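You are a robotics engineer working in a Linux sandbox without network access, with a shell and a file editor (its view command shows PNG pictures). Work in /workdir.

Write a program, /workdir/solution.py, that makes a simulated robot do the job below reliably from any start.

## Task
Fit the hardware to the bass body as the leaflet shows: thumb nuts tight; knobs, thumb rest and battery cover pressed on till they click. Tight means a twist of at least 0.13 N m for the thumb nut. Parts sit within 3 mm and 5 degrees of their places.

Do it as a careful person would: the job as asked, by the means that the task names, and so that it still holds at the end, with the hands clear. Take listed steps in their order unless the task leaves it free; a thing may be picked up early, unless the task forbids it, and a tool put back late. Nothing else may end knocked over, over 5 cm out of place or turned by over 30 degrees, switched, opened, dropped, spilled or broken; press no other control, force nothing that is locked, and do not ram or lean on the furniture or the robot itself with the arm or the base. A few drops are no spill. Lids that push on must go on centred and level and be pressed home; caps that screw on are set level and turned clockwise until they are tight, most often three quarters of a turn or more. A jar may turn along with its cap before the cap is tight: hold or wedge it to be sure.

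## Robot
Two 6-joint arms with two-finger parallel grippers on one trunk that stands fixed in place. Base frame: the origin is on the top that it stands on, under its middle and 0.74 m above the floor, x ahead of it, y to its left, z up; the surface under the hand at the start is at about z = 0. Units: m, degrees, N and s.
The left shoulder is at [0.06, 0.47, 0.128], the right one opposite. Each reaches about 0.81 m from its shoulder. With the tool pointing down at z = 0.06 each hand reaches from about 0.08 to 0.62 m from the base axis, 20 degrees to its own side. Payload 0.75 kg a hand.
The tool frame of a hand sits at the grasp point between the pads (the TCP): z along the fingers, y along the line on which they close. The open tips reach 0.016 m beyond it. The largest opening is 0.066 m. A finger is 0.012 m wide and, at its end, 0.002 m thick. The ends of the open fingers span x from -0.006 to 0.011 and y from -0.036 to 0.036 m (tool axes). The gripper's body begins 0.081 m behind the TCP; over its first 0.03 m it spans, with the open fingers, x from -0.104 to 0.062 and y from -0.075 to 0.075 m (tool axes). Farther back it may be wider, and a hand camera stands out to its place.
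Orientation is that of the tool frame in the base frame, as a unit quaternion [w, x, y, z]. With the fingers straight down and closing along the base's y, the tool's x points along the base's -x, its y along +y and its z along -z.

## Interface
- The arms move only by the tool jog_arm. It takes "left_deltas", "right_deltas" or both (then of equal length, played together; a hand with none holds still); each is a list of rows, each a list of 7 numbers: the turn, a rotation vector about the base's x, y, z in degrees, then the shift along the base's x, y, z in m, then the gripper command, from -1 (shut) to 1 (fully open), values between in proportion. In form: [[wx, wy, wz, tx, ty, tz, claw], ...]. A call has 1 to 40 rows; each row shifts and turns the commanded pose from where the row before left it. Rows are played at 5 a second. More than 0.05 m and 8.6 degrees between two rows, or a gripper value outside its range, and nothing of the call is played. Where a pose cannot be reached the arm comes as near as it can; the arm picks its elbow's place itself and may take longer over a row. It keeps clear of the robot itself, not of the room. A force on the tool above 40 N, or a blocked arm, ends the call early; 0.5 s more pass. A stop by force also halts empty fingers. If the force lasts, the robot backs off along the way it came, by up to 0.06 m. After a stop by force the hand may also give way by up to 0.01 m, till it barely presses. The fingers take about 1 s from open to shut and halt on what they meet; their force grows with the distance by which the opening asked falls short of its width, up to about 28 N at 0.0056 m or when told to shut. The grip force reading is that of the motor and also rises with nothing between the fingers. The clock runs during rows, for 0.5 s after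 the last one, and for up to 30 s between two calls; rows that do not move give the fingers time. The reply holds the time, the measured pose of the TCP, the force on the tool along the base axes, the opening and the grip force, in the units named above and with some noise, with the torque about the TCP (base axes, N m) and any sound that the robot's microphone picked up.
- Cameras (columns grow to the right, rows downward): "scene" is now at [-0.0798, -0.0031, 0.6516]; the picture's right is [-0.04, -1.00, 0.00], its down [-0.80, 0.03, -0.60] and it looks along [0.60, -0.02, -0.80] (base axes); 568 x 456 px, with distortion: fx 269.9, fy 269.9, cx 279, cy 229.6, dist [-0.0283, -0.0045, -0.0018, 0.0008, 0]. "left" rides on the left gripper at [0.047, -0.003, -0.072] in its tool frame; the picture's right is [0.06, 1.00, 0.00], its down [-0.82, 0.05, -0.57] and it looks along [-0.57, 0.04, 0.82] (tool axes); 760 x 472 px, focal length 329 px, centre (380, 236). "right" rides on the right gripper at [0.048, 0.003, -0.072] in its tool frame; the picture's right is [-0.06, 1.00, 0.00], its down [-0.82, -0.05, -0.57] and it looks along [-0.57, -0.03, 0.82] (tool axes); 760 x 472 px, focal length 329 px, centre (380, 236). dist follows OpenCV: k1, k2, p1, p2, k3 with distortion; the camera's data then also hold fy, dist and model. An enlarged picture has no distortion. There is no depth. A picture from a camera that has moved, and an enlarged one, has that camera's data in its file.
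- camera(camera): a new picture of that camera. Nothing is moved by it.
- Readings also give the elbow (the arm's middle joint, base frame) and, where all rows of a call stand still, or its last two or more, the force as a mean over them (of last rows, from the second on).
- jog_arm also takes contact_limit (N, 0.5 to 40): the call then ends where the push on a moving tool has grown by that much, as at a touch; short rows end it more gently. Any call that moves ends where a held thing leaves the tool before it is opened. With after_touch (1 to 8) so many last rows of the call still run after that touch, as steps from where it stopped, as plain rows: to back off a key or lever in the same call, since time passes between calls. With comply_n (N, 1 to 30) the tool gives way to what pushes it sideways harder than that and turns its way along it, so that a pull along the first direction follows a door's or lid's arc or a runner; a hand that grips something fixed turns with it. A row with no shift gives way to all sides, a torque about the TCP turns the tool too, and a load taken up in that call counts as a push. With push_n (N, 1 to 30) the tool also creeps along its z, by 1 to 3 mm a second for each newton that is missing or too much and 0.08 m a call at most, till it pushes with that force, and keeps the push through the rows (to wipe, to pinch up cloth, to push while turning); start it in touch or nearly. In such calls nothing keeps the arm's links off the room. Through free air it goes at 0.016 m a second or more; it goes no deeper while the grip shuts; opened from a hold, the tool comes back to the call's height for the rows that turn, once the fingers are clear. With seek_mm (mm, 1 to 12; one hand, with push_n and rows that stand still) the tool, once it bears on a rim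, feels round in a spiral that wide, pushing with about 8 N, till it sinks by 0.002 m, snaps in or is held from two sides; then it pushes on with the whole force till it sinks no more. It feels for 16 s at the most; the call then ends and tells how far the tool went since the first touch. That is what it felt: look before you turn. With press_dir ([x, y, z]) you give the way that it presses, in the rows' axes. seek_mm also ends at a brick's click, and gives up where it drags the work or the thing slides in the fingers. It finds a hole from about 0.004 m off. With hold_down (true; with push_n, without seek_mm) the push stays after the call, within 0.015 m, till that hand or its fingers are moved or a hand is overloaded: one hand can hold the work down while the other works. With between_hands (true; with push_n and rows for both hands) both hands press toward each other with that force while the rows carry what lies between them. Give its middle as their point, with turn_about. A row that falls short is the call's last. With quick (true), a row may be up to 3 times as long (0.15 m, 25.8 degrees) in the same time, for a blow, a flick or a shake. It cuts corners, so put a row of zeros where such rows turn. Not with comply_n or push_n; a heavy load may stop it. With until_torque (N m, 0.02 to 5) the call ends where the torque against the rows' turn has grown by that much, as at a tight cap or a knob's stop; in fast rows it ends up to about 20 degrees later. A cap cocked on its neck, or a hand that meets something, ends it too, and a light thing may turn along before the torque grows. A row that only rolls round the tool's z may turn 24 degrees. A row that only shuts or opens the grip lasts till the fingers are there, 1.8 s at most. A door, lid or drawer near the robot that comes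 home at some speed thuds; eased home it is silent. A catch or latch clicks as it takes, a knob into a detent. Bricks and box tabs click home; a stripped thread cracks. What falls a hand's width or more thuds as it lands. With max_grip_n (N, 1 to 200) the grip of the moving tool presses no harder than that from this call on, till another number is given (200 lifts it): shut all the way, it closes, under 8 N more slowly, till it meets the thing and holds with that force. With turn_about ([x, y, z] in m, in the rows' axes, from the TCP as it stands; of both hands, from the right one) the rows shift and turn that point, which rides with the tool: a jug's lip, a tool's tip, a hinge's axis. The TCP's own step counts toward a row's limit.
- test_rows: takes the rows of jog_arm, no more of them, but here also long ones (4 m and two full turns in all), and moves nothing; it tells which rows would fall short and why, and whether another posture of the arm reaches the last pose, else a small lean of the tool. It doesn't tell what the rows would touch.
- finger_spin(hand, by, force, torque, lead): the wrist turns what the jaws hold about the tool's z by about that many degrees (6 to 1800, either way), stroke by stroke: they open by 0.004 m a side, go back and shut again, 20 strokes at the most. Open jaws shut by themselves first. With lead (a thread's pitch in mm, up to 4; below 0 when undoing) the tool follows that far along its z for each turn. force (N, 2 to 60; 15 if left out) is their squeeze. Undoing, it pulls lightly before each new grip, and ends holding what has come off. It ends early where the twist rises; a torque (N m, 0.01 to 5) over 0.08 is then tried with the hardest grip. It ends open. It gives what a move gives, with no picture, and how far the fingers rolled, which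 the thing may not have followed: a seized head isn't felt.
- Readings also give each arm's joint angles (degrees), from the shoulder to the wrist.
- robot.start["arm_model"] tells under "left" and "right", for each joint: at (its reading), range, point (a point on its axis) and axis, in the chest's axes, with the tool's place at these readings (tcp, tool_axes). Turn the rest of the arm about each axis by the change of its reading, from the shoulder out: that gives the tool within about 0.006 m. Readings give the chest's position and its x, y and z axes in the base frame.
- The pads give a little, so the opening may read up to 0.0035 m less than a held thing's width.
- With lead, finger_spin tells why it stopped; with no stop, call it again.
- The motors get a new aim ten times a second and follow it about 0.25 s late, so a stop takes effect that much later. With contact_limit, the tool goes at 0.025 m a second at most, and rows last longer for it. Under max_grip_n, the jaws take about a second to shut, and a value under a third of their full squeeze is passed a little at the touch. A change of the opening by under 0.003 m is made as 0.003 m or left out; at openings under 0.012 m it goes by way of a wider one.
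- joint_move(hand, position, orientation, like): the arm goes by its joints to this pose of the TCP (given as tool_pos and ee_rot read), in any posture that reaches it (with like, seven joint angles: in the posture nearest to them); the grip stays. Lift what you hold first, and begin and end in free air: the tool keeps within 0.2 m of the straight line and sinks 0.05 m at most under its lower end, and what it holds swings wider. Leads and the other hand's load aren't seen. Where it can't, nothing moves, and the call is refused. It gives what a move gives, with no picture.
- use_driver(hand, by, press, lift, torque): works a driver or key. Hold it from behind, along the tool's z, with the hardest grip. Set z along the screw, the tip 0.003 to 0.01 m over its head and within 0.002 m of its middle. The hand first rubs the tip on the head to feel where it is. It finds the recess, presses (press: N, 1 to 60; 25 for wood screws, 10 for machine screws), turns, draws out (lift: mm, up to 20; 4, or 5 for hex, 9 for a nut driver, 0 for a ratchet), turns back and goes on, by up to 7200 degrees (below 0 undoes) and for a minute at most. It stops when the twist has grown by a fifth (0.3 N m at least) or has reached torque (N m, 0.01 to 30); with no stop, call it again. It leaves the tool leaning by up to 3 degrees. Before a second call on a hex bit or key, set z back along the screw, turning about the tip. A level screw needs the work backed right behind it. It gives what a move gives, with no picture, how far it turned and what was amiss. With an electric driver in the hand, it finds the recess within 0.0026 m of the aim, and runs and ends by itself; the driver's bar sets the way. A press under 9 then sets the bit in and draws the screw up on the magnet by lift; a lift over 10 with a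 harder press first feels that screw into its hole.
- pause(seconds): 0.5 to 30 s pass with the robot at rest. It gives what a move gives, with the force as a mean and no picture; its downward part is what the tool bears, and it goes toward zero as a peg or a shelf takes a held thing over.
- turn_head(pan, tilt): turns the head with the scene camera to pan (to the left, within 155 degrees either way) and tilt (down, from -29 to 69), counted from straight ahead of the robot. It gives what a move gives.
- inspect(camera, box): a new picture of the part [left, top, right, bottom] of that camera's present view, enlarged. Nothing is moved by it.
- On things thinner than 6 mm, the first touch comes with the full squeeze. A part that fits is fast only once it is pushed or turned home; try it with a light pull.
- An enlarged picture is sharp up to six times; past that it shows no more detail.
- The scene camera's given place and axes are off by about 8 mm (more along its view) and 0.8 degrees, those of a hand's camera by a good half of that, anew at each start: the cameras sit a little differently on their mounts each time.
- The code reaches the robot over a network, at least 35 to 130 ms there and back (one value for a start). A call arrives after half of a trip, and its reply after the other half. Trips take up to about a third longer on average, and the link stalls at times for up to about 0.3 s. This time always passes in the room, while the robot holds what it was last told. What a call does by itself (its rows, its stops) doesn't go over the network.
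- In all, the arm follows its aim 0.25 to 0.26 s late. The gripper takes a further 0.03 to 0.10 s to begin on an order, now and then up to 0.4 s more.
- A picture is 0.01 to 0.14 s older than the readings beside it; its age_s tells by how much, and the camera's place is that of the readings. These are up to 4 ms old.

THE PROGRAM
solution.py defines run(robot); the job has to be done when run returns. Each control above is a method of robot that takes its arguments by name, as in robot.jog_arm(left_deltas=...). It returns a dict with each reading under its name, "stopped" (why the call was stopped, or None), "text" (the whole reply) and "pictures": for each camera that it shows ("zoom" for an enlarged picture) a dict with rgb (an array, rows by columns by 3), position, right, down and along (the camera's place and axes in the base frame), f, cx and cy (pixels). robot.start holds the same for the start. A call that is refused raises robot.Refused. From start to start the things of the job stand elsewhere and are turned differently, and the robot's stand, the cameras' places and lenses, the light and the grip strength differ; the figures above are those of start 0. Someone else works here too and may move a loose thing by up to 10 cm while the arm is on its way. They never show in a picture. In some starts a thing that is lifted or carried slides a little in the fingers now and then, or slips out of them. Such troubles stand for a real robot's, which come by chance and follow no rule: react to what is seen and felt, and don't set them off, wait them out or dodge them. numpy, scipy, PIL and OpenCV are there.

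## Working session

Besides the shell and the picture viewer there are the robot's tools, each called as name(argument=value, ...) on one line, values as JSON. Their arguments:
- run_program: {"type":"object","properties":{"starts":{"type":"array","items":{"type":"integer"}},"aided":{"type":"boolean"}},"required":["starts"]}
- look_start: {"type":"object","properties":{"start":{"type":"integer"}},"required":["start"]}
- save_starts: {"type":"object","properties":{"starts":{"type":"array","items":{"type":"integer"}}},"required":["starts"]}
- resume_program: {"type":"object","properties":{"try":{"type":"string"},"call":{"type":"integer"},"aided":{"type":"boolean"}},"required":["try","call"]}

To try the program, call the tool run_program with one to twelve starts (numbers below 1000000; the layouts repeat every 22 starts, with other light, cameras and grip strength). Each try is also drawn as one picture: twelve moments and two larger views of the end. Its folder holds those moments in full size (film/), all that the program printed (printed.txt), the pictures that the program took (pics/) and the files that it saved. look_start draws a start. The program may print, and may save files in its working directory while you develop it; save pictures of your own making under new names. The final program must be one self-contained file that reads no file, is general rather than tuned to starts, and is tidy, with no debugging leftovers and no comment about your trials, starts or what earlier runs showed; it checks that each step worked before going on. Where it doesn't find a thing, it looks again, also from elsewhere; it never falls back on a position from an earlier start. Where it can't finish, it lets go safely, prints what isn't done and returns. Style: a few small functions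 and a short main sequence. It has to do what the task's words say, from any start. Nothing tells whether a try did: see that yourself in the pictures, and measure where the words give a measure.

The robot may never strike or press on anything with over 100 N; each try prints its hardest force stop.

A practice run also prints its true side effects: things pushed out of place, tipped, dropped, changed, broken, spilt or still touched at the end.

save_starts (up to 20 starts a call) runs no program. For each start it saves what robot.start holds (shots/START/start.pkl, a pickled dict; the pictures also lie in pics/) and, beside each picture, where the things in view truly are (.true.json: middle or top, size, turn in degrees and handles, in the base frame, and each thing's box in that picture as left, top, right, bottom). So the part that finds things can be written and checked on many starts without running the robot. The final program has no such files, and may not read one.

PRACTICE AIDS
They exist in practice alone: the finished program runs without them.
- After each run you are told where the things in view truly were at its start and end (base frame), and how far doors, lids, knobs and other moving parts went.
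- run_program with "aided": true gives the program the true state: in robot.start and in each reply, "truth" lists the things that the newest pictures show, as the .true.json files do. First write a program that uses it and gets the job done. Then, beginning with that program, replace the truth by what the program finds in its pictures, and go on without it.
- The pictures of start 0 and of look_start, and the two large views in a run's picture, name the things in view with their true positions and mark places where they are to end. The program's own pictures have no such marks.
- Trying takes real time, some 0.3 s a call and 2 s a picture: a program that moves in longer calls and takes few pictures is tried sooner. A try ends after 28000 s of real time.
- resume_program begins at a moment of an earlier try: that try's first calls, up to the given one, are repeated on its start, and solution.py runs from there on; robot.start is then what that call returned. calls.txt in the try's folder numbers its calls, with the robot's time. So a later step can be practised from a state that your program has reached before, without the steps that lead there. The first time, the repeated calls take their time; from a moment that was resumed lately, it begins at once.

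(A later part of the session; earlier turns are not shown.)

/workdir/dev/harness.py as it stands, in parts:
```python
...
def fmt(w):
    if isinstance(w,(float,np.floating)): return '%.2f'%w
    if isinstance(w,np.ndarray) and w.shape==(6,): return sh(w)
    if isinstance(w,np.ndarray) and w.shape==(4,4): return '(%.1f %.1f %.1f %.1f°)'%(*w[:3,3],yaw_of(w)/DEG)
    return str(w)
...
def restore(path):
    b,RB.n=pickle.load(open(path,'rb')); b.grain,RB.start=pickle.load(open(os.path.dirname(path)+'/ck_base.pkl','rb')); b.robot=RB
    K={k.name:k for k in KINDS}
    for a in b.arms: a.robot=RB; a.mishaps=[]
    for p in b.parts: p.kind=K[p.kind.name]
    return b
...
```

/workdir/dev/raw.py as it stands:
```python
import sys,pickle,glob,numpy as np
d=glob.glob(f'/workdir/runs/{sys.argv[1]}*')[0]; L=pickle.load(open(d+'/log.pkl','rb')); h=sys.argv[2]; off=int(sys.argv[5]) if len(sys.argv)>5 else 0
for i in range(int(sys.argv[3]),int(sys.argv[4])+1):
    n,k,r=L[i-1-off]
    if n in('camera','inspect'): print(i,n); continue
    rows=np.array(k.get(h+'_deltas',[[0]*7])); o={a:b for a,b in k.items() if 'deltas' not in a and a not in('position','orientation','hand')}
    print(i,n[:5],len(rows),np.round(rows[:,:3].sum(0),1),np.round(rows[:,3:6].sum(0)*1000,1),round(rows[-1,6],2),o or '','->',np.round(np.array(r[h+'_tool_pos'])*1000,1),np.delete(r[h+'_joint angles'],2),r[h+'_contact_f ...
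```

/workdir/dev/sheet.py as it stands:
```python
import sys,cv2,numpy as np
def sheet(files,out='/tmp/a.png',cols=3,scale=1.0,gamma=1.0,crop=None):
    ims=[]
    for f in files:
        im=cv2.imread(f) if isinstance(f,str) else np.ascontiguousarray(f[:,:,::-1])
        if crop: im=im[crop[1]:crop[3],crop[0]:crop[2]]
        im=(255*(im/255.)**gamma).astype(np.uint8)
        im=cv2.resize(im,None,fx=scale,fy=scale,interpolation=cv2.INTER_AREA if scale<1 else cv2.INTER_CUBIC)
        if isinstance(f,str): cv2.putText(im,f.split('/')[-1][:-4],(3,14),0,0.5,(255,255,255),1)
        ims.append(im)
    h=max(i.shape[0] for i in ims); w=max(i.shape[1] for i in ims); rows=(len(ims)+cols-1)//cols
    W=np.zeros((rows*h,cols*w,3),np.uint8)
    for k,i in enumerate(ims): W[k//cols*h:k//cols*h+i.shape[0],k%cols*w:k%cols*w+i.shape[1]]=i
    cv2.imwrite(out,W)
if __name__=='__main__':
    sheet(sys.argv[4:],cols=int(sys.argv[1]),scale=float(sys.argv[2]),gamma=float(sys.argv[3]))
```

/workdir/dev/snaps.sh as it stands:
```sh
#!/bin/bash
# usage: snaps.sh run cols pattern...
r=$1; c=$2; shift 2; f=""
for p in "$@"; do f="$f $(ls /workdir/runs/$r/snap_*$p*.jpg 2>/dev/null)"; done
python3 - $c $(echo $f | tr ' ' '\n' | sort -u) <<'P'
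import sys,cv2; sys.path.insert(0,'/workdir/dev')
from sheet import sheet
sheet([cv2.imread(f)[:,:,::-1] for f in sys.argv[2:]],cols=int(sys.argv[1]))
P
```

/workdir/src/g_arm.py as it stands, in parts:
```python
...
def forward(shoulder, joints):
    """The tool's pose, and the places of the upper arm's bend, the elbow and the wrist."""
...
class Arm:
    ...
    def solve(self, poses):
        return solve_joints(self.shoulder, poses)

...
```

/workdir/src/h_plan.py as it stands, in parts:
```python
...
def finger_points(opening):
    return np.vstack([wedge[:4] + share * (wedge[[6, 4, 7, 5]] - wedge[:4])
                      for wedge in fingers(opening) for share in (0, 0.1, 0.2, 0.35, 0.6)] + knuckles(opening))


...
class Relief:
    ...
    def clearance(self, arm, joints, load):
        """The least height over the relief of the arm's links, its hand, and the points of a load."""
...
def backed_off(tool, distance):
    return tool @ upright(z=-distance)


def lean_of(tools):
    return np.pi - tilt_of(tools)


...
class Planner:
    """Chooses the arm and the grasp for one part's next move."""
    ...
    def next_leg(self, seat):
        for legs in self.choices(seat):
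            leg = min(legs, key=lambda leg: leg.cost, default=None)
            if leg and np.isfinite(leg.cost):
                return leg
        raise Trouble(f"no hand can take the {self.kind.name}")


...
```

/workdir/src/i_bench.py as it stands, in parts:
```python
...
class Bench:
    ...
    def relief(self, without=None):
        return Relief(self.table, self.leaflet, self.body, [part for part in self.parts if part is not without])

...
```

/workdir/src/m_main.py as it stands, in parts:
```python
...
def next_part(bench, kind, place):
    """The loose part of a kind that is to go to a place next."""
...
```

```bash
cd /workdir; awk '$1>=45' runs/026_start27/log.txt | cut -c1-160; python3 dev/raw.py 026_start27 right 61 66;  awk '$1>=45 && $1<=76' runs/026_start33/log.txt | cut -c1-160; python3 dev/raw.py 026_start33 left 49 53
```

```text
45 83s found pickup 0.96 [272.79 248.01]
45 83s found pickup 0.95 [288.57 352.93]
45 83s found control plate 0.76 [ 249.52 -528.46]
45 83s found bridge plate 0.81 [ 511.84 -444.58]
45 83s found preamp 0.99 [388.86 450.4 ]
45 83s found battery 0.86 [270.07 470.41]
45 83s found battery cover 0.77 [491.28 358.98]
45 83s found thumb rest 0.89 [420.7  265.92]
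45 83s found knob 0.93 [538.32 240.72]
45 83s found knob 0.92 [368.31 225.49]
45 83s found knob 0.91 [ 73.48 150.96]
45 83s found thumb nut 0.86 [ 210.63 -278.56]
45 83s found thumb nut 0.83 [ 440.55 -341.57]
45 83s found thumb nut 0.80 [ 349.45 -297.82]
45 83s found thumb nut 0.80 [ 374.31 -420.93]
45 83s found saddle 0.77 [ 150.24 -119.52]
45 83s found saddle 0.77 [ 396.55 -499.77]
45 83s found saddle 0.74 [ 319.8  -408.83]
45 83s found saddle 0.58 [ 665.52 -335.1 ]
45 83s CK 0
45 83s LEG battery left 26.20 0.00 False (270.1 470.4 0.0 -86.1°) (212.3 0.0 0.0 -120.0°) 1.63
47 105s   sight battery 0.84 0.33 1.00 [0.43 0.19 0.54] [ 0.15 -0.65  0.04]
48 108s   settle [-0.    0.59  0.38] [0.85 0.46 0.09]
49 110s   down [-0.02 -0.32 -0.29] [-0.37  0.29 -0.18]
50 110s   grip 25.40 26.20 25.30 [-0.02 -0.29 -0.29] [-0.24  0.29  0.11]
53 118s   held 0.92 0.92 0.84 [ 0.02  0.36 -0.33] [0.14 0.1  0.09] [ 0.    0.52 -0.35] [0.15 0.11 0.1 ]
55 123s   laid [-0.3  -0.4  -0.02] [ 1.32 -1.04  0.21]
57 127s LEG battery right 45.20 0.00 True (213.6 -1.0 0.0 -120.0°) (466.3 -78.9 19.0 -87.3°) 0.39
60 137s   sight battery 0.79 0.29 1.00 [ 0.06 -0.14 -0.19] [ 0.26 -1.58 -1.47]
62 143s   settle [-0.13  0.25 -0.28] [-0.03 -0.85 -0.49]
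63 145s   down [-0.01 -0.42  0.36] [0.45 0.07 0.49]
64 147s   grip 47.50 45.20 24.90 [ 0.04 -0.34  0.41] [0.11 0.55 0.99]
65 149s TROUBLE battery the fingers missed the battery
76 159s   again [0. 0. 0.] [ 1.26 -1.14  0.  ]
81 176s   examine battery 0.83 196.23 0.80 0.80 1.00 (216.4 -3.9 -6.6 -119.0°) 7.02
81 176s TROUBLE battery no hand can take the battery
86 190s TROUBLE battery no hand can take the battery
86 190s TROUBLE battery no hand can take the battery
86 190s TROUBLE battery no hand can take the battery
86 190s TROUBLE battery no hand can take the battery
86 190s TROUBLE battery no hand can take the battery
86 190s TROUBLE battery no hand can take the battery
86 190s TROUBLE battery no hand can take the battery
86 190s TROUBLE battery no hand can take the battery
86 190s TROUBLE battery no hand can take the battery
86 190s TROUBLE battery no hand can take the battery
86 190s TROUBLE battery no hand can take the battery
86 190s TROUBLE battery no hand can take the battery
86 190s TROUBLE battery no hand can take the battery
61 jog_a 10 [ 0.8 -0.1 -0.3] [  0.9  -2.  -17.8] 0.79  -> [219.7   3.6  36. ] [71.1 33.5 78.   0.7 66.9 99.3] [1.0, 1.6, 2.8] 0.0591 
62 jog_a 10 [-0.4 -0.1  0.1] [-0.1 -1.4 -1.4] 0.79  -> [219.6   2.5  34.5] [71.3 33.5 78.2  0.1 66.9 99.2] [0.6, 1.6, 2.0] 0.0591 
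63 jog_a 7 [-0.   0.5 -0.7] [  1.4  -1.4 -11. ] 0.79  -> [219.2   1.6  23. ] [71.1 34.4 79.   0.8 65.6 99.4] [0.1, 0.5, 2.9] 0.0591 
64 jog_a 1 [0. 0. 0.] [0. 0. 0.] -1.0 {'max_grip_n': 200} -> [219.5   1.1  22.5] [71.  34.4 79.1  0.7 65.5 99.5] [-1.0, -4.3, 3.8] 0.0475 
65 jog_a 1 [0. 0. 0.] [0. 0. 0.] 0.79  -> [219.5   1.1  22.5] [71.1 34.4 79.1  0.7 65.5 99.5] [1.5, 2.7, 1.0] 0.0594 
66 pause 1 [0 0 0] [0 0 0] 0 {'seconds': 1} -> [219.4   1.   22.4] [71.1 34.4 79.1  0.7 65.5 99.5] [0.2, 2.9, 0.6] 0.0594 
45 92s found pickup 0.95 [387.02 398.97]
45 92s found pickup 0.95 [376.42 240.17]
45 92s found control plate 0.72 [ 144.55 -229.34]
45 92s found bridge plate 0.83 [ 419.53 -187.09]
45 92s found preamp 0.92 [219.76 293.31]
45 92s found battery 0.88 [559.08 235.05]
45 92s found battery cover 0.81 [578.13 334.35]
45 92s found thumb rest 0.86 [485.17 316.07]
45 92s found knob 0.95 [674.68 235.71]
45 92s found knob 0.93 [469.98 243.92]
45 92s found knob 0.92 [542.68 421.45]
45 92s found thumb nut 0.83 [ 270.49 -242.87]
45 92s found thumb nut 0.82 [ 668.66 -289.28]
45 92s found thumb nut 0.81 [ 422.78 -351.75]
45 92s found thumb nut 0.77 [ 318.99 -479.72]
45 92s found saddle 0.84 [ 145.48 -348.2 ]
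45 92s found saddle 0.70 [ 394.58 -307.33]
45 92s found saddle 0.68 [ 378.61 -469.18]
45 92s found saddle 0.55 [ 527.   -515.84]
45 92s CK 0
45 92s LEG battery left 45.20 8.00 True (559.1 235.1 0.0 -17.9°) (354.2 124.5 19.0 -0.2°) 2.02
47 113s   sight battery 0.91 0.38 1.00 [0.17 0.12 0.41] [-1.57 -0.05 -1.44]
49 119s   settle [-0.1   0.11 -0.1 ] [-0.77 -0.02  0.49]
50 121s   down [ 0.1   0.14 -0.13] [ 0.88 -0.61 -0.65]
51 122s   grip 47.30 45.20 32.60 [ 0.27 -0.01  0.13] [1.39 0.08 0.47]
52 123s TROUBLE battery the fingers missed the battery
63 132s   again [0. 0. 0.] [0. 0. 0.]
68 143s   examine battery 0.83 202.32 0.90 0.90 1.00 (554.4 235.6 -1.3 -17.5°) 0.85
68 143s LEG battery left 45.20 16.00 True (553.6 235.5 0.5 -17.5°) (354.2 124.5 19.0 -0.2°) 3.24
70 152s   sight battery 0.82 0.33 1.00 [-0.1  -0.28 -0.24] [ 0.83 -0.42 -2.31]
72 157s   settle [ 0.17 -0.01 -0.06] [ 0.54 -0.82  0.35]
73 159s   down [-0.14 -0.45 -0.01] [ 0.03 -1.15  1.27]
74 161s   grip 47.30 45.20 32.90 [-0.19 -0.18 -0.03] [-0.77 -0.9   1.55]
75 162s TROUBLE battery the fingers missed the battery
49 jog_a 10 [-0.2  0.2  0.1] [-0.6  2.  -1.3] 0.79  -> [558.  246.   39.2] [20.4 44.  58.8 10.7 77.1 93.5] [0.1, -0.3, 1.4] 0.0591 
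50 jog_a 6 [-0.1  0.1 -0.3] [ -2.2  -3.9 -10. ] 0.79  -> [556.  245.2  29.9] [20.5 44.1 60.5 11.  75.2 93.3] [1.6, -0.8, 3.1] 0.0591 
51 jog_a 1 [0. 0. 0.] [0. 0. 0.] -1.0 {'max_grip_n': 200} -> [555.5 244.5  28.8] [20.5 44.2 60.5 11.2 75.2 93. ] [1.4, 1.2, 4.7] 0.0473 
52 jog_a 1 [0. 0. 0.] [0. 0. 0.] 0.79  -> [555.3 244.   28.7] [20.5 44.2 60.6 11.3 75.2 93. ] [-1.2, -0.1, 1.0] 0.0595 
53 pause 1 [0 0 0] [0 0 0] 0 {'seconds': 1} -> [555.1 244.   28.3] [20.5 44.3 60.6 11.3 75.2 93. ] [0.1, -0.4, 1.9] 0.0595 
```

```bash
cd /workdir/dev; cat > troute.py <<'E'
import harness as H
from harness import *
class R: pass
for ck in sys.argv[1:]:
    H.RB=R(); b=restore(f'/workdir/runs/{ck}.pkl'); k,place=[(k,p) for k in KINDS for p in k.places][int(ck.split('_')[-1])]; part=next_part(b,k,place)
    rel=b.relief(part); leg=Planner(rel,b.arms,part).next_leg(b.body@place); a=leg.arm
    print(a.hand,b.table,fmt(leg.start),fmt(leg.goal),lean_of(leg.start@leg.grasp.tool)/DEG,leg.cost)
    for back in (0,12,35):
        t=backed_off(leg.start@leg.grasp.tool,back); q=a.solve(t); tool,(be,el,wr)=forward(a.shoulder,q); print(np.round(q/DEG),be.round(),rel.clearance(a,q,finger_points(40)).round())
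E
python3 troute.py 026_start22/ck_9 026_start28/ck_10; cd ..; awk '$1>=355 && $1<=400' runs/026_start28/log.txt | cut -c1-130;  dev/snaps.sh 026_start28 2 0371_nob 0397_nob
```

```text
right (np.int64(-646), np.int64(556), np.int64(756)) (154.5 -346.7 0.0 30.0°) (444.1 -139.8 45.0 -29.9°) 0.0 6.037091372530436e-07
[ 53. -23. 156.   0.  47.  23.] [ -11. -564.  403.] 3.0
[ 53. -26. 155.   0.  51.  23.] [ -19. -574.  397.] -603.0
[ 53. -30. 152.   0.  58.  23.] [ -30. -589.  387.] -613.0
right (np.int64(-648), np.int64(554), np.int64(694)) (109.5 -317.0 0.0 2.1°) (251.1 -148.6 45.0 -89.3°) 4.000000000000031 0.7314285714286025
[ 74. -19. 152.  -2.  50. -17.] [  34. -562.  412.] 9.0
[ 74. -21. 151.  -2.  54. -17.] [  31. -572.  408.] 21.0
[ 74. -24. 148.  -1.  60. -17.] [  27. -589.  401.] -599.0
356 746s   stroke 5.68 19.30 [-0.26, 0.08, 0.07] 159.48 False
359 749s   body 77 [0.08 0.13 0.07] [-0.14  0.08  0.2 ]
360 749s   fitted thumb nut 0.89 1.00 [ 0.3  -0.23  0.  ] [0.19 0.02 5.59]
362 752s   body 172 [ 0.06  0.08 -0.06] [ 0.48 -0.09  0.27]
366 763s   settle [-0.05  0.17  0.26] [-0.28  0.25 -0.95]
367 765s   down [ 0.14  0.08 -0.09] [1.33 0.42 0.66]
368 766s   grip 19.10 [-0.    0.15 -0.47] [ 1.03 -0.23  1.34]
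368 766s   roll -160.00 160.00
370 769s   stroke 5.47 19.30 [-0.11, 0.17, 0.0] 160.41 False
371 769s   body 0 [0. 0. 0.] [ 0. -0.  0.]
371 769s   body 0 [ 0. -0.  1.] [-3.65  1.02  0.  ]
371 769s TROUBLE thumb nut the body is not where it was
382 781s   again [0. 0. 0.] [ 0.04 -1.2   0.  ]
385 788s   body 439 [ 0.08  0.02 -0.01] [ 0.18 -0.62  0.38]
386 788s   fitted thumb nut 0.86 1.00 [ 0.15 -0.58  0.03] [-0.15 -0.09  7.75]
388 790s   body 305 [0.12 0.03 0.04] [-0.38  0.28  0.53]
392 802s   settle [-0.25 -0.07  0.2 ] [-0.19  0.5  -0.2 ]
393 803s   down [ 0.28 -0.17  0.03] [ 0.18 -0.85  0.21]
394 804s   grip 19.30 [ 0.36  0.1  -0.26] [-0.03 -0.99  0.62]
394 804s   roll -160.00 160.00
396 808s   stroke 4.99 19.30 [0.01, 0.08, 0.03] 159.25 False
397 808s   body 0 [ 0.  0. -0.] [ 0. -0. -0.]
397 808s   body 0 [ 0.  0. -0.] [ 0. -0. -0.]
397 808s TROUBLE thumb nut the body is not where it was
```

```bash
cd /workdir && wc -l src/*.py dev/*.py
```

```text
    82 src/a_geometry.py
    57 src/b_shapes.py
   216 src/c_edges.py
   109 src/d_kit.py
   160 src/e_body.py
   115 src/f_parts.py
   210 src/g_arm.py
   303 src/h_plan.py
   236 src/i_bench.py
   111 src/j_handle.py
   251 src/k_fitting.py
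   119 src/l_search.py
    93 src/m_main.py
    58 dev/ba.py
    31 dev/ba2.py
    31 dev/ba3.py
    20 dev/ba4.py
    22 dev/base.py
     7 dev/build.py
    28 dev/cal.py
    10 dev/col.py
    15 dev/comp.py
    24 dev/data.py
    42 dev/dims.py
    42 dev/dims2.py
    11 dev/drift.py
    53 dev/dv.py
     7 dev/ed.py
    29 dev/fing.py
    66 dev/harness.py
    60 dev/kin.py
    14 dev/leaf.py
    34 dev/meas.py
    13 dev/outl.py
    11 dev/plot.py
     7 dev/raw.py
    23 dev/rep.py
    16 dev/sheet.py
    19 dev/sock.py
    23 dev/stiff.py
    14 dev/tbody.py
    21 dev/tfind.py
    19 dev/tgrain.py
    33 dev/tplan.py
     9 dev/troute.py
    20 dev/tself.py
    11 dev/tsight.py
  2905 total
```

```bash
cd /workdir && cat src/a_geometry.py src/b_shapes.py src/c_edges.py
```

```text
"""Fits the hardware to the bass body in the leaflet's order.

Lengths are in mm and angles in radians unless a name says otherwise. Poses are 4 x 4 matrices.
"""
from dataclasses import dataclass, field, replace
from itertools import product

import cv2
import numpy as np
from scipy import ndimage, optimize
from scipy.spatial.transform import Rotation

DEG = np.pi / 180
UP = np.array([0.0, 0.0, 1.0])


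class Trouble(Exception):
    """A step did not work."""


# ---------------------------------------------------------------- poses

def pose_of(rotation=None, position=(0, 0, 0)):
    pose = np.eye(4)
    if rotation is not None:
        pose[:3, :3] = rotation
    pose[:3, 3] = position
    return pose


def turn(vector):
    return cv2.Rodrigues(np.array(vector, float))[0]


def upright(x=0.0, y=0.0, z=0.0, yaw=0.0):
    return pose_of(turn([0, 0, yaw]), (x, y, z))


def twist(step):
    """The pose that turns by step[:3] and shifts by step[3:]."""
    return pose_of(turn(step[:3]), step[3:])


def inverse(pose):
    return pose_of(pose[:3, :3].T, -pose[:3, :3].T @ pose[:3, 3])


def carry(pose, points):
    """Points moved by a pose, or by each of several."""
    shift = pose[:3, 3] if pose.ndim == 2 else pose[..., None, :3, 3]
    return np.asarray(points, float) @ np.swapaxes(pose[..., :3, :3], -1, -2) + shift


def gap(goal, pose):
    """The turn and the shift, in the outer frame's axes, that take pose to goal."""
    return np.r_[Rotation.from_matrix(goal[:3, :3] @ pose[:3, :3].T).as_rotvec(), goal[:3, 3] - pose[:3, 3]]


def moved(pose, step):
    """The pose after a turn about its own origin and a shift, both in the outer frame's axes."""
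    return pose_of(turn(step[:3]) @ pose[:3, :3], pose[:3, 3] + step[3:])


def raised(pose, height):
    return pose_of(pose[:3, :3], pose[:3, 3] + height * UP)


def yaw_of(pose):
    return np.arctan2(pose[1, 0], pose[0, 0])


def tilt_of(pose):
    return np.arccos(np.clip(pose[..., 2, 2], -1, 1))


def norm(vector):
    return float(np.linalg.norm(vector))


def spread(turn_deg, shift):
    """Standard deviations of a pose; each argument is one number or three."""
    return np.r_[np.broadcast_to(turn_deg, 3) * DEG, np.broadcast_to(shift, 3)]


# ---------------------------------------------------------------- shapes

def loop(length, width, radius, z, x=0.0, y=0.0):
    """The corners of a level rectangle with rounded corners, anticlockwise."""
    radius = max(min(radius, length / 2, width / 2), 0.01)
    arc = np.linspace(0, np.pi / 2, int(2 + 2.5 * np.sqrt(radius)))
    points = []
    for quarter, signs in enumerate(((1, 1), (-1, 1), (-1, -1), (1, -1))):
        angles = arc + quarter * np.pi / 2
        middle = np.array([x, y]) + np.array(signs) * [length / 2 - radius, width / 2 - radius]
        points.append(middle + radius * np.c_[np.cos(angles), np.sin(angles)])
    points = np.vstack(points)
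    return np.c_[points, np.full(len(points), z)]


def circle(diameter, z, x=0.0, y=0.0):
    return loop(diameter, diameter, diameter / 2, z, x, y)


def block(length, width, radius, bottom, top, fillet=0.0, x=0.0, y=0.0):
    """Points whose hull is an upright block with rounded corners and a filleted top."""
    loops = [loop(length, width, radius, bottom, x, y)]
    for angle in np.linspace(0, np.pi / 2, 4 if fillet else 1):
        inset = fillet * (1 - np.cos(angle))
        loops.append(loop(length - 2 * inset, width - 2 * inset, radius - inset,
                          top - fillet * (1 - np.sin(angle)), x, y))
    return np.vstack(loops)


def post(diameter, bottom, top, fillet=0.0, x=0.0, y=0.0):
    return block(diameter, diameter, diameter / 2, bottom, top, fillet, x, y)


@dataclass
class Shape:
    """Convex solids from the lowest up, and closed lines on faces that look up and on faces that look down."""
    solids: list
    marks: list = field(default_factory=list)
    under: list = field(default_factory=list)
    mouth: np.ndarray = None  # a corner of the mouth of the pocket that it is sunk in


def fingers(opening):
    """The two finger wedges in the tool frame."""
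    wedge = np.array([(-1.85, 0.27, 15.5), (8.15, 0.27, 15.5), (-1.85, 1.9, 15.5), (8.15, 1.9, 15.5),
                      (19.4, 6.3, -38), (19.4, 23.3, -38), (-18.9, 4.4, -38), (-18.9, 23.3, -38)])
    wedge[:, 1] += opening / 2
    return [wedge, wedge * [1, -1, 1]]


def knuckles(opening):
    """The thick upper parts of the fingers in the tool frame."""
    knuckle = np.array([(x, y + opening / 2, z) for x, z in ((20, -36), (-19, -36), (32, -47), (-26, -55), (30, -58))
                        for y in (4.5, 26)])
    return [knuckle, knuckle * [1, -1, 1]]


# ---------------------------------------------------------------- fitting shapes to pictures

class View:
    """An undistorted picture, its camera's pose, and the pixels that are known to be hidden."""

    def __init__(self, picture, pose):
        self.picture, self.rgb, self.pose = picture, picture["rgb"], pose
        self.f, self.centre = picture["f"], np.array([picture["cx"], picture["cy"]])
        self.smooth = cv2.GaussianBlur(self.rgb.astype(np.float32), (0, 0), 0.8)
        self.hidden = np.zeros(self.rgb.shape[:2], np.uint8)

    def project(self, points):
        local = (points - self.pose[:3, 3]) @ self.pose[:3, :3]
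        return local[..., :2] / np.maximum(local[..., 2:], 1.0) * self.f + self.centre

    def cast(self, pixels, z):
        """The points at height z that the pixels show."""
        pixels = np.asarray(pixels, float)
        rays = np.insert((pixels - self.centre) / self.f, 2, 1.0, axis=-1) @ self.pose[:3, :3].T
        return self.pose[:3, 3] + rays * (z - self.pose[2, 3]) / rays[..., 2:]

    def slid(self, pose, rise):
        """The pose, slid along the line of sight till it is so much higher."""
        return moved(pose, np.r_[0, 0, 0, rise * (pose[:3, 3] - self.pose[:3, 3]) / (pose[2, 3] - self.pose[2, 3])])

    def scale(self, point):
        """Pixels per mm at a point."""
        return self.f / max((point - self.pose[:3, 3]) @ self.pose[:3, 2], 1.0)

    def shows(self, pixels, border=3):
        height, width = self.hidden.shape
        x, y = np.moveaxis(np.rint(pixels).astype(int), -1, 0)
        within = (x >= border) & (x < width - border) & (y >= border) & (y < height - border)
        return within & (self.hidden[np.clip(y, 0, height - 1), np.clip(x, 0, width - 1)] == 0)

    def hide(self, solids, pose, margin=1.0):
        for solid in solids:
            points = carry(pose, solid)
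            hull = cv2.convexHull(np.rint(self.project(points)).astype(np.int32))
            cv2.fillConvexPoly(self.hidden, hull, 1)
            cv2.polylines(self.hidden, [hull], True, 1, int(2 * margin * self.scale(points.mean(0))) + 1)

    def sample(self, pixels):
        return cv2.remap(self.smooth, pixels.astype(np.float32), None, cv2.INTER_CUBIC,
                         borderMode=cv2.BORDER_REPLICATE)


def along_loop(points, pixels, spacing):
    """Evenly spaced points of a closed line, and the line's outward normals in the picture."""
    steps = np.roll(pixels, -1, 0) - pixels
    lengths = np.hypot(*steps.T) + 1e-9
    ends = np.cumsum(lengths)
    count = int(np.clip(ends[-1] / spacing, 6, 400))
    at = (np.arange(count) + 0.5) * ends[-1] / count
    side = np.searchsorted(ends, at)
    share = 1 - (ends[side] - at) / lengths[side]
    sense = np.sign(np.sum(pixels[:, 0] * steps[:, 1] - pixels[:, 1] * steps[:, 0]))
    normals = sense * np.c_[steps[side, 1], -steps[side, 0]] / lengths[side, None]
    return points[side] + share[:, None] * (np.roll(points, -1, 0) - points)[side], normals


def depth_inside(hull, pixels):
    """How far pixels lie inside a convex polygon."""
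    sides = np.roll(hull, -1, 0) - hull
    sides /= np.hypot(*sides.T)[:, None] + 1e-9
    offsets = pixels[:, None] - hull
    return (sides[:, 0] * offsets[..., 1] - sides[:, 1] * offsets[..., 0]).min(1)


def outline(view, shape, pose, spacing):
    """Visible edge points in the shape's frame, and their normals in the picture."""
    hulls, curves, eye = [], [], carry(inverse(pose), view.pose[:3, 3])
    for solid in shape.solids if eye[2] > 0 else shape.solids[::-1]:
        pixels = view.project(carry(pose, solid))
        corners = cv2.convexHull(pixels.astype(np.float32), returnPoints=False).ravel()
        hulls.append(pixels[corners])
        curves.append((solid[corners], pixels[corners], len(hulls)))
    for mark in shape.marks:
        if eye[2] > mark[0, 2] + 0.15 * norm(eye):
            level = sum(solid[:, 2].max() < mark[0, 2] + 0.5 for solid in shape.solids)
            curves.append((mark, view.project(carry(pose, mark)), level))
    if eye[2] < -0.15 * norm(eye):
        curves += [(mark, view.project(carry(pose, mark)), len(hulls)) for mark in shape.under]
    found = []
    for points, pixels, level in curves:
        points, normals = along_loop(points, pixels, spacing)
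        pixels = view.project(carry(pose, points))
        inside = np.array([depth_inside(hull, pixels) for hull in hulls]).reshape(len(hulls), len(points))
        keep = (inside[level:] < -0.5).all(0)
        if shape.mouth is not None:
            depth = shape.mouth[2] - points[:, 2:]
            crossing = points + (eye - points) * depth / (eye[2] - points[:, 2:])
            keep &= (depth[:, 0] < -1.5) | (np.abs(crossing[:, :2]) < shape.mouth[:2] - 1).all(1)
        found.append((points[keep], normals[keep]))
    return [np.concatenate(column) for column in zip(*found)]


def contrast(change, level):
    """The strength of a colour change against the local brightness; changes of hue count more."""
    relative = change / (level + 25)
    grey = relative.mean(-1)
    return np.sqrt(grey ** 2 + 3 * ((relative - grey[..., None]) ** 2).sum(-1))


def edge_peaks(view, pixels, normals, reach):
    """Places and strengths of the edges that cross each normal within reach."""
    steps = np.arange(-reach - 2, reach + 3)
    lines = pixels[:, None] + steps[:, None] * normals[:, None]
    tangents = 1.5 * normals[:, None, ::-1] * [1, -1]
    profile = sum(view.sample(lines + side * tangents) for side in (-1, 0, 1)) / 3
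    level = ndimage.uniform_filter1d(profile, 13, axis=1)
    strength = contrast(profile[:, 2:] - profile[:, :-2], level[:, 1:-1])
    slope = np.linalg.norm(profile[:, 2:] - profile[:, :-2], axis=2)
    before, here, after = slope[:, :-2], slope[:, 1:-1], slope[:, 2:]
    peak = (here > before) & (here >= after) & view.shows(lines[:, 2:-2])
    places = steps[2:-2] + peak * (after - before) / (2 * np.maximum(2 * here - before - after, 1e-6))
    return places, strength[:, 1:-1] * peak


def pixel_rates(view, points, normals, origin):
    """Motion of points along their normals per unit turn about the origin and per unit shift."""
    local = (points - view.pose[:3, 3]) @ view.pose[:3, :3]
    rates = np.c_[normals, -(normals * local[:, :2]).sum(1) / local[:, 2]] * view.f / local[:, 2:]
    rates = rates @ view.pose[:3, :3].T
    return np.c_[np.cross(points - origin, rates), rates]


@dataclass
class Fit:
    pose: np.ndarray
    support: float = 0.0  # share of the outline in view that lies on edges
    strength: float = 0.0  # mean contrast along it
    seen: float = 0.0  # share of the outline that is in view
    length: float = 0.0  # length of the outline in view

    @property
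    def quality(self):
        return self.support + self.strength

    @property
    def evidence(self):
        return (self.support - 0.45) * self.length


def refine(view, shape, pose, doubt, reach, axes=None, start=None):
    """Fits a pose to the edges within reach (mm); doubt is how far it may leave the given one along axes."""
    to_world = np.kron(np.eye(2), np.eye(3) if axes is None else axes) * doubt
    prior, pose = pose, pose if start is None else start
    scale = view.scale(pose[:3, 3])
    spacing = np.clip(scale, 2.5, 6)
    for width in np.geomspace(max(reach * scale, 2), 2, 4):
        points, normals = outline(view, shape, pose, spacing)
        points = carry(pose, points)
        shown = view.shows(view.project(points))
        if shown.sum() < 8:
            return Fit(pose)
        points, normals = points[shown], normals[shown]
        places, strengths = edge_peaks(view, view.project(points), normals, int(1.5 * width) + 1)
        rates = pixel_rates(view, points, normals, pose[:3, 3]) @ to_world
        known = np.linalg.solve(to_world, gap(pose, prior))
        step, rows = np.zeros(6), np.arange(len(points))
        for blur in np.linspace(0.7, 0.35, 4) * width:
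            misses = places - (rates @ step)[:, None]
            best = np.argmax(strengths * np.exp(-0.5 * (misses / blur) ** 2), 1)
            firm = strengths[rows, best] ** 2 / (strengths[rows, best] ** 2 + 0.05 ** 2)
            weights = 0.3 * firm / (1 + (misses[rows, best] / blur) ** 2) ** 2
            step = np.linalg.solve(rates.T * weights @ rates + np.eye(6),
                                   rates.T @ (weights * places[rows, best]) - known)
        pose = moved(pose, to_world @ step)
    close = np.exp(-0.5 * (misses[rows, best] / max(0.8, 0.25 * scale)) ** 2)
    return Fit(pose, np.mean(close * firm), np.mean(close * np.minimum(strengths[rows, best], 0.6)), shown.mean(),
               len(points) * spacing / scale)


def edge_maps(view, pixel, half, shrink):
    """Edge evidence in eight directions around a pixel, in a picture shrunk by a whole factor."""
    size = 2 * int(half / shrink) + 1
    grid = np.stack(np.meshgrid(*2 * [(np.arange(size * shrink) - (size * shrink - 1) / 2)]), -1) + pixel
    patch = cv2.resize(view.sample(grid), (size, size), interpolation=cv2.INTER_AREA)
    level = cv2.blur(patch, (5, 5))
    dx, dy = cv2.Sobel(patch, -1, 1, 0) / 4, cv2.Sobel(patch, -1, 0, 1) / 4
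    angles = np.arange(8) * np.pi / 8
    strength = np.array([contrast(dx * np.cos(a) + dy * np.sin(a), level) for a in angles])
    total = strength.max(0)
    ridge = total / (cv2.dilate(total, np.ones((3, 3))) + 1e-6)
    evidence = (strength / (total + 1e-6)) ** 6 * ridge ** 2 * total ** 2 / (total ** 2 + 0.07 ** 2)
    shown = view.shows(grid[shrink // 2::shrink, shrink // 2::shrink])
    return np.where(shown, evidence, 0.15).astype(np.float32)


def search(view, shape, poses, radius, step=1.0, count=3):
    """The best few of the given poses when each is slid about within radius on its level."""
    centre = poses[0][:3, 3]
    scale = view.scale(centre)
    shrink = max(1, round(step * scale))
    extent = max(np.linalg.norm(points, axis=1).max() for points in shape.solids + shape.marks)
    middle = view.project(centre)
    maps = edge_maps(view, middle, min(1.5 * scale * (radius + extent), 500), shrink)
    size = maps.shape[1]
    ticks = np.arange(-int(radius / step), int(radius / step) + 1) * step
    shifts = np.array([(x, y, 0) for x in ticks for y in ticks if np.hypot(x, y) <= radius], np.float32)
    results = []
    for pose in poses:
        points, normals = outline(view, shape, pose, max(2.5, scale * extent / 12))
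        pixels = view.project(shifts[:, None] + carry(pose, points))
        cells = np.clip(np.rint((pixels - middle) / shrink).astype(int) + size // 2, 0, size - 1)
        bins = np.rint(np.arctan2(normals[:, 1], normals[:, 0]) * 8 / np.pi).astype(int) % 8
        scores = maps[bins, cells[..., 1], cells[..., 0]].mean(1)
        for _ in range(count):
            best = scores.argmax()
            results.append((scores[best], moved(pose, np.r_[0, 0, 0, shifts[best]])))
            scores[np.linalg.norm(shifts - shifts[best], axis=1) < 2.5 * step] = 0
    results.sort(key=lambda result: -result[0])
    return [pose for _, pose in results[:count]]
```

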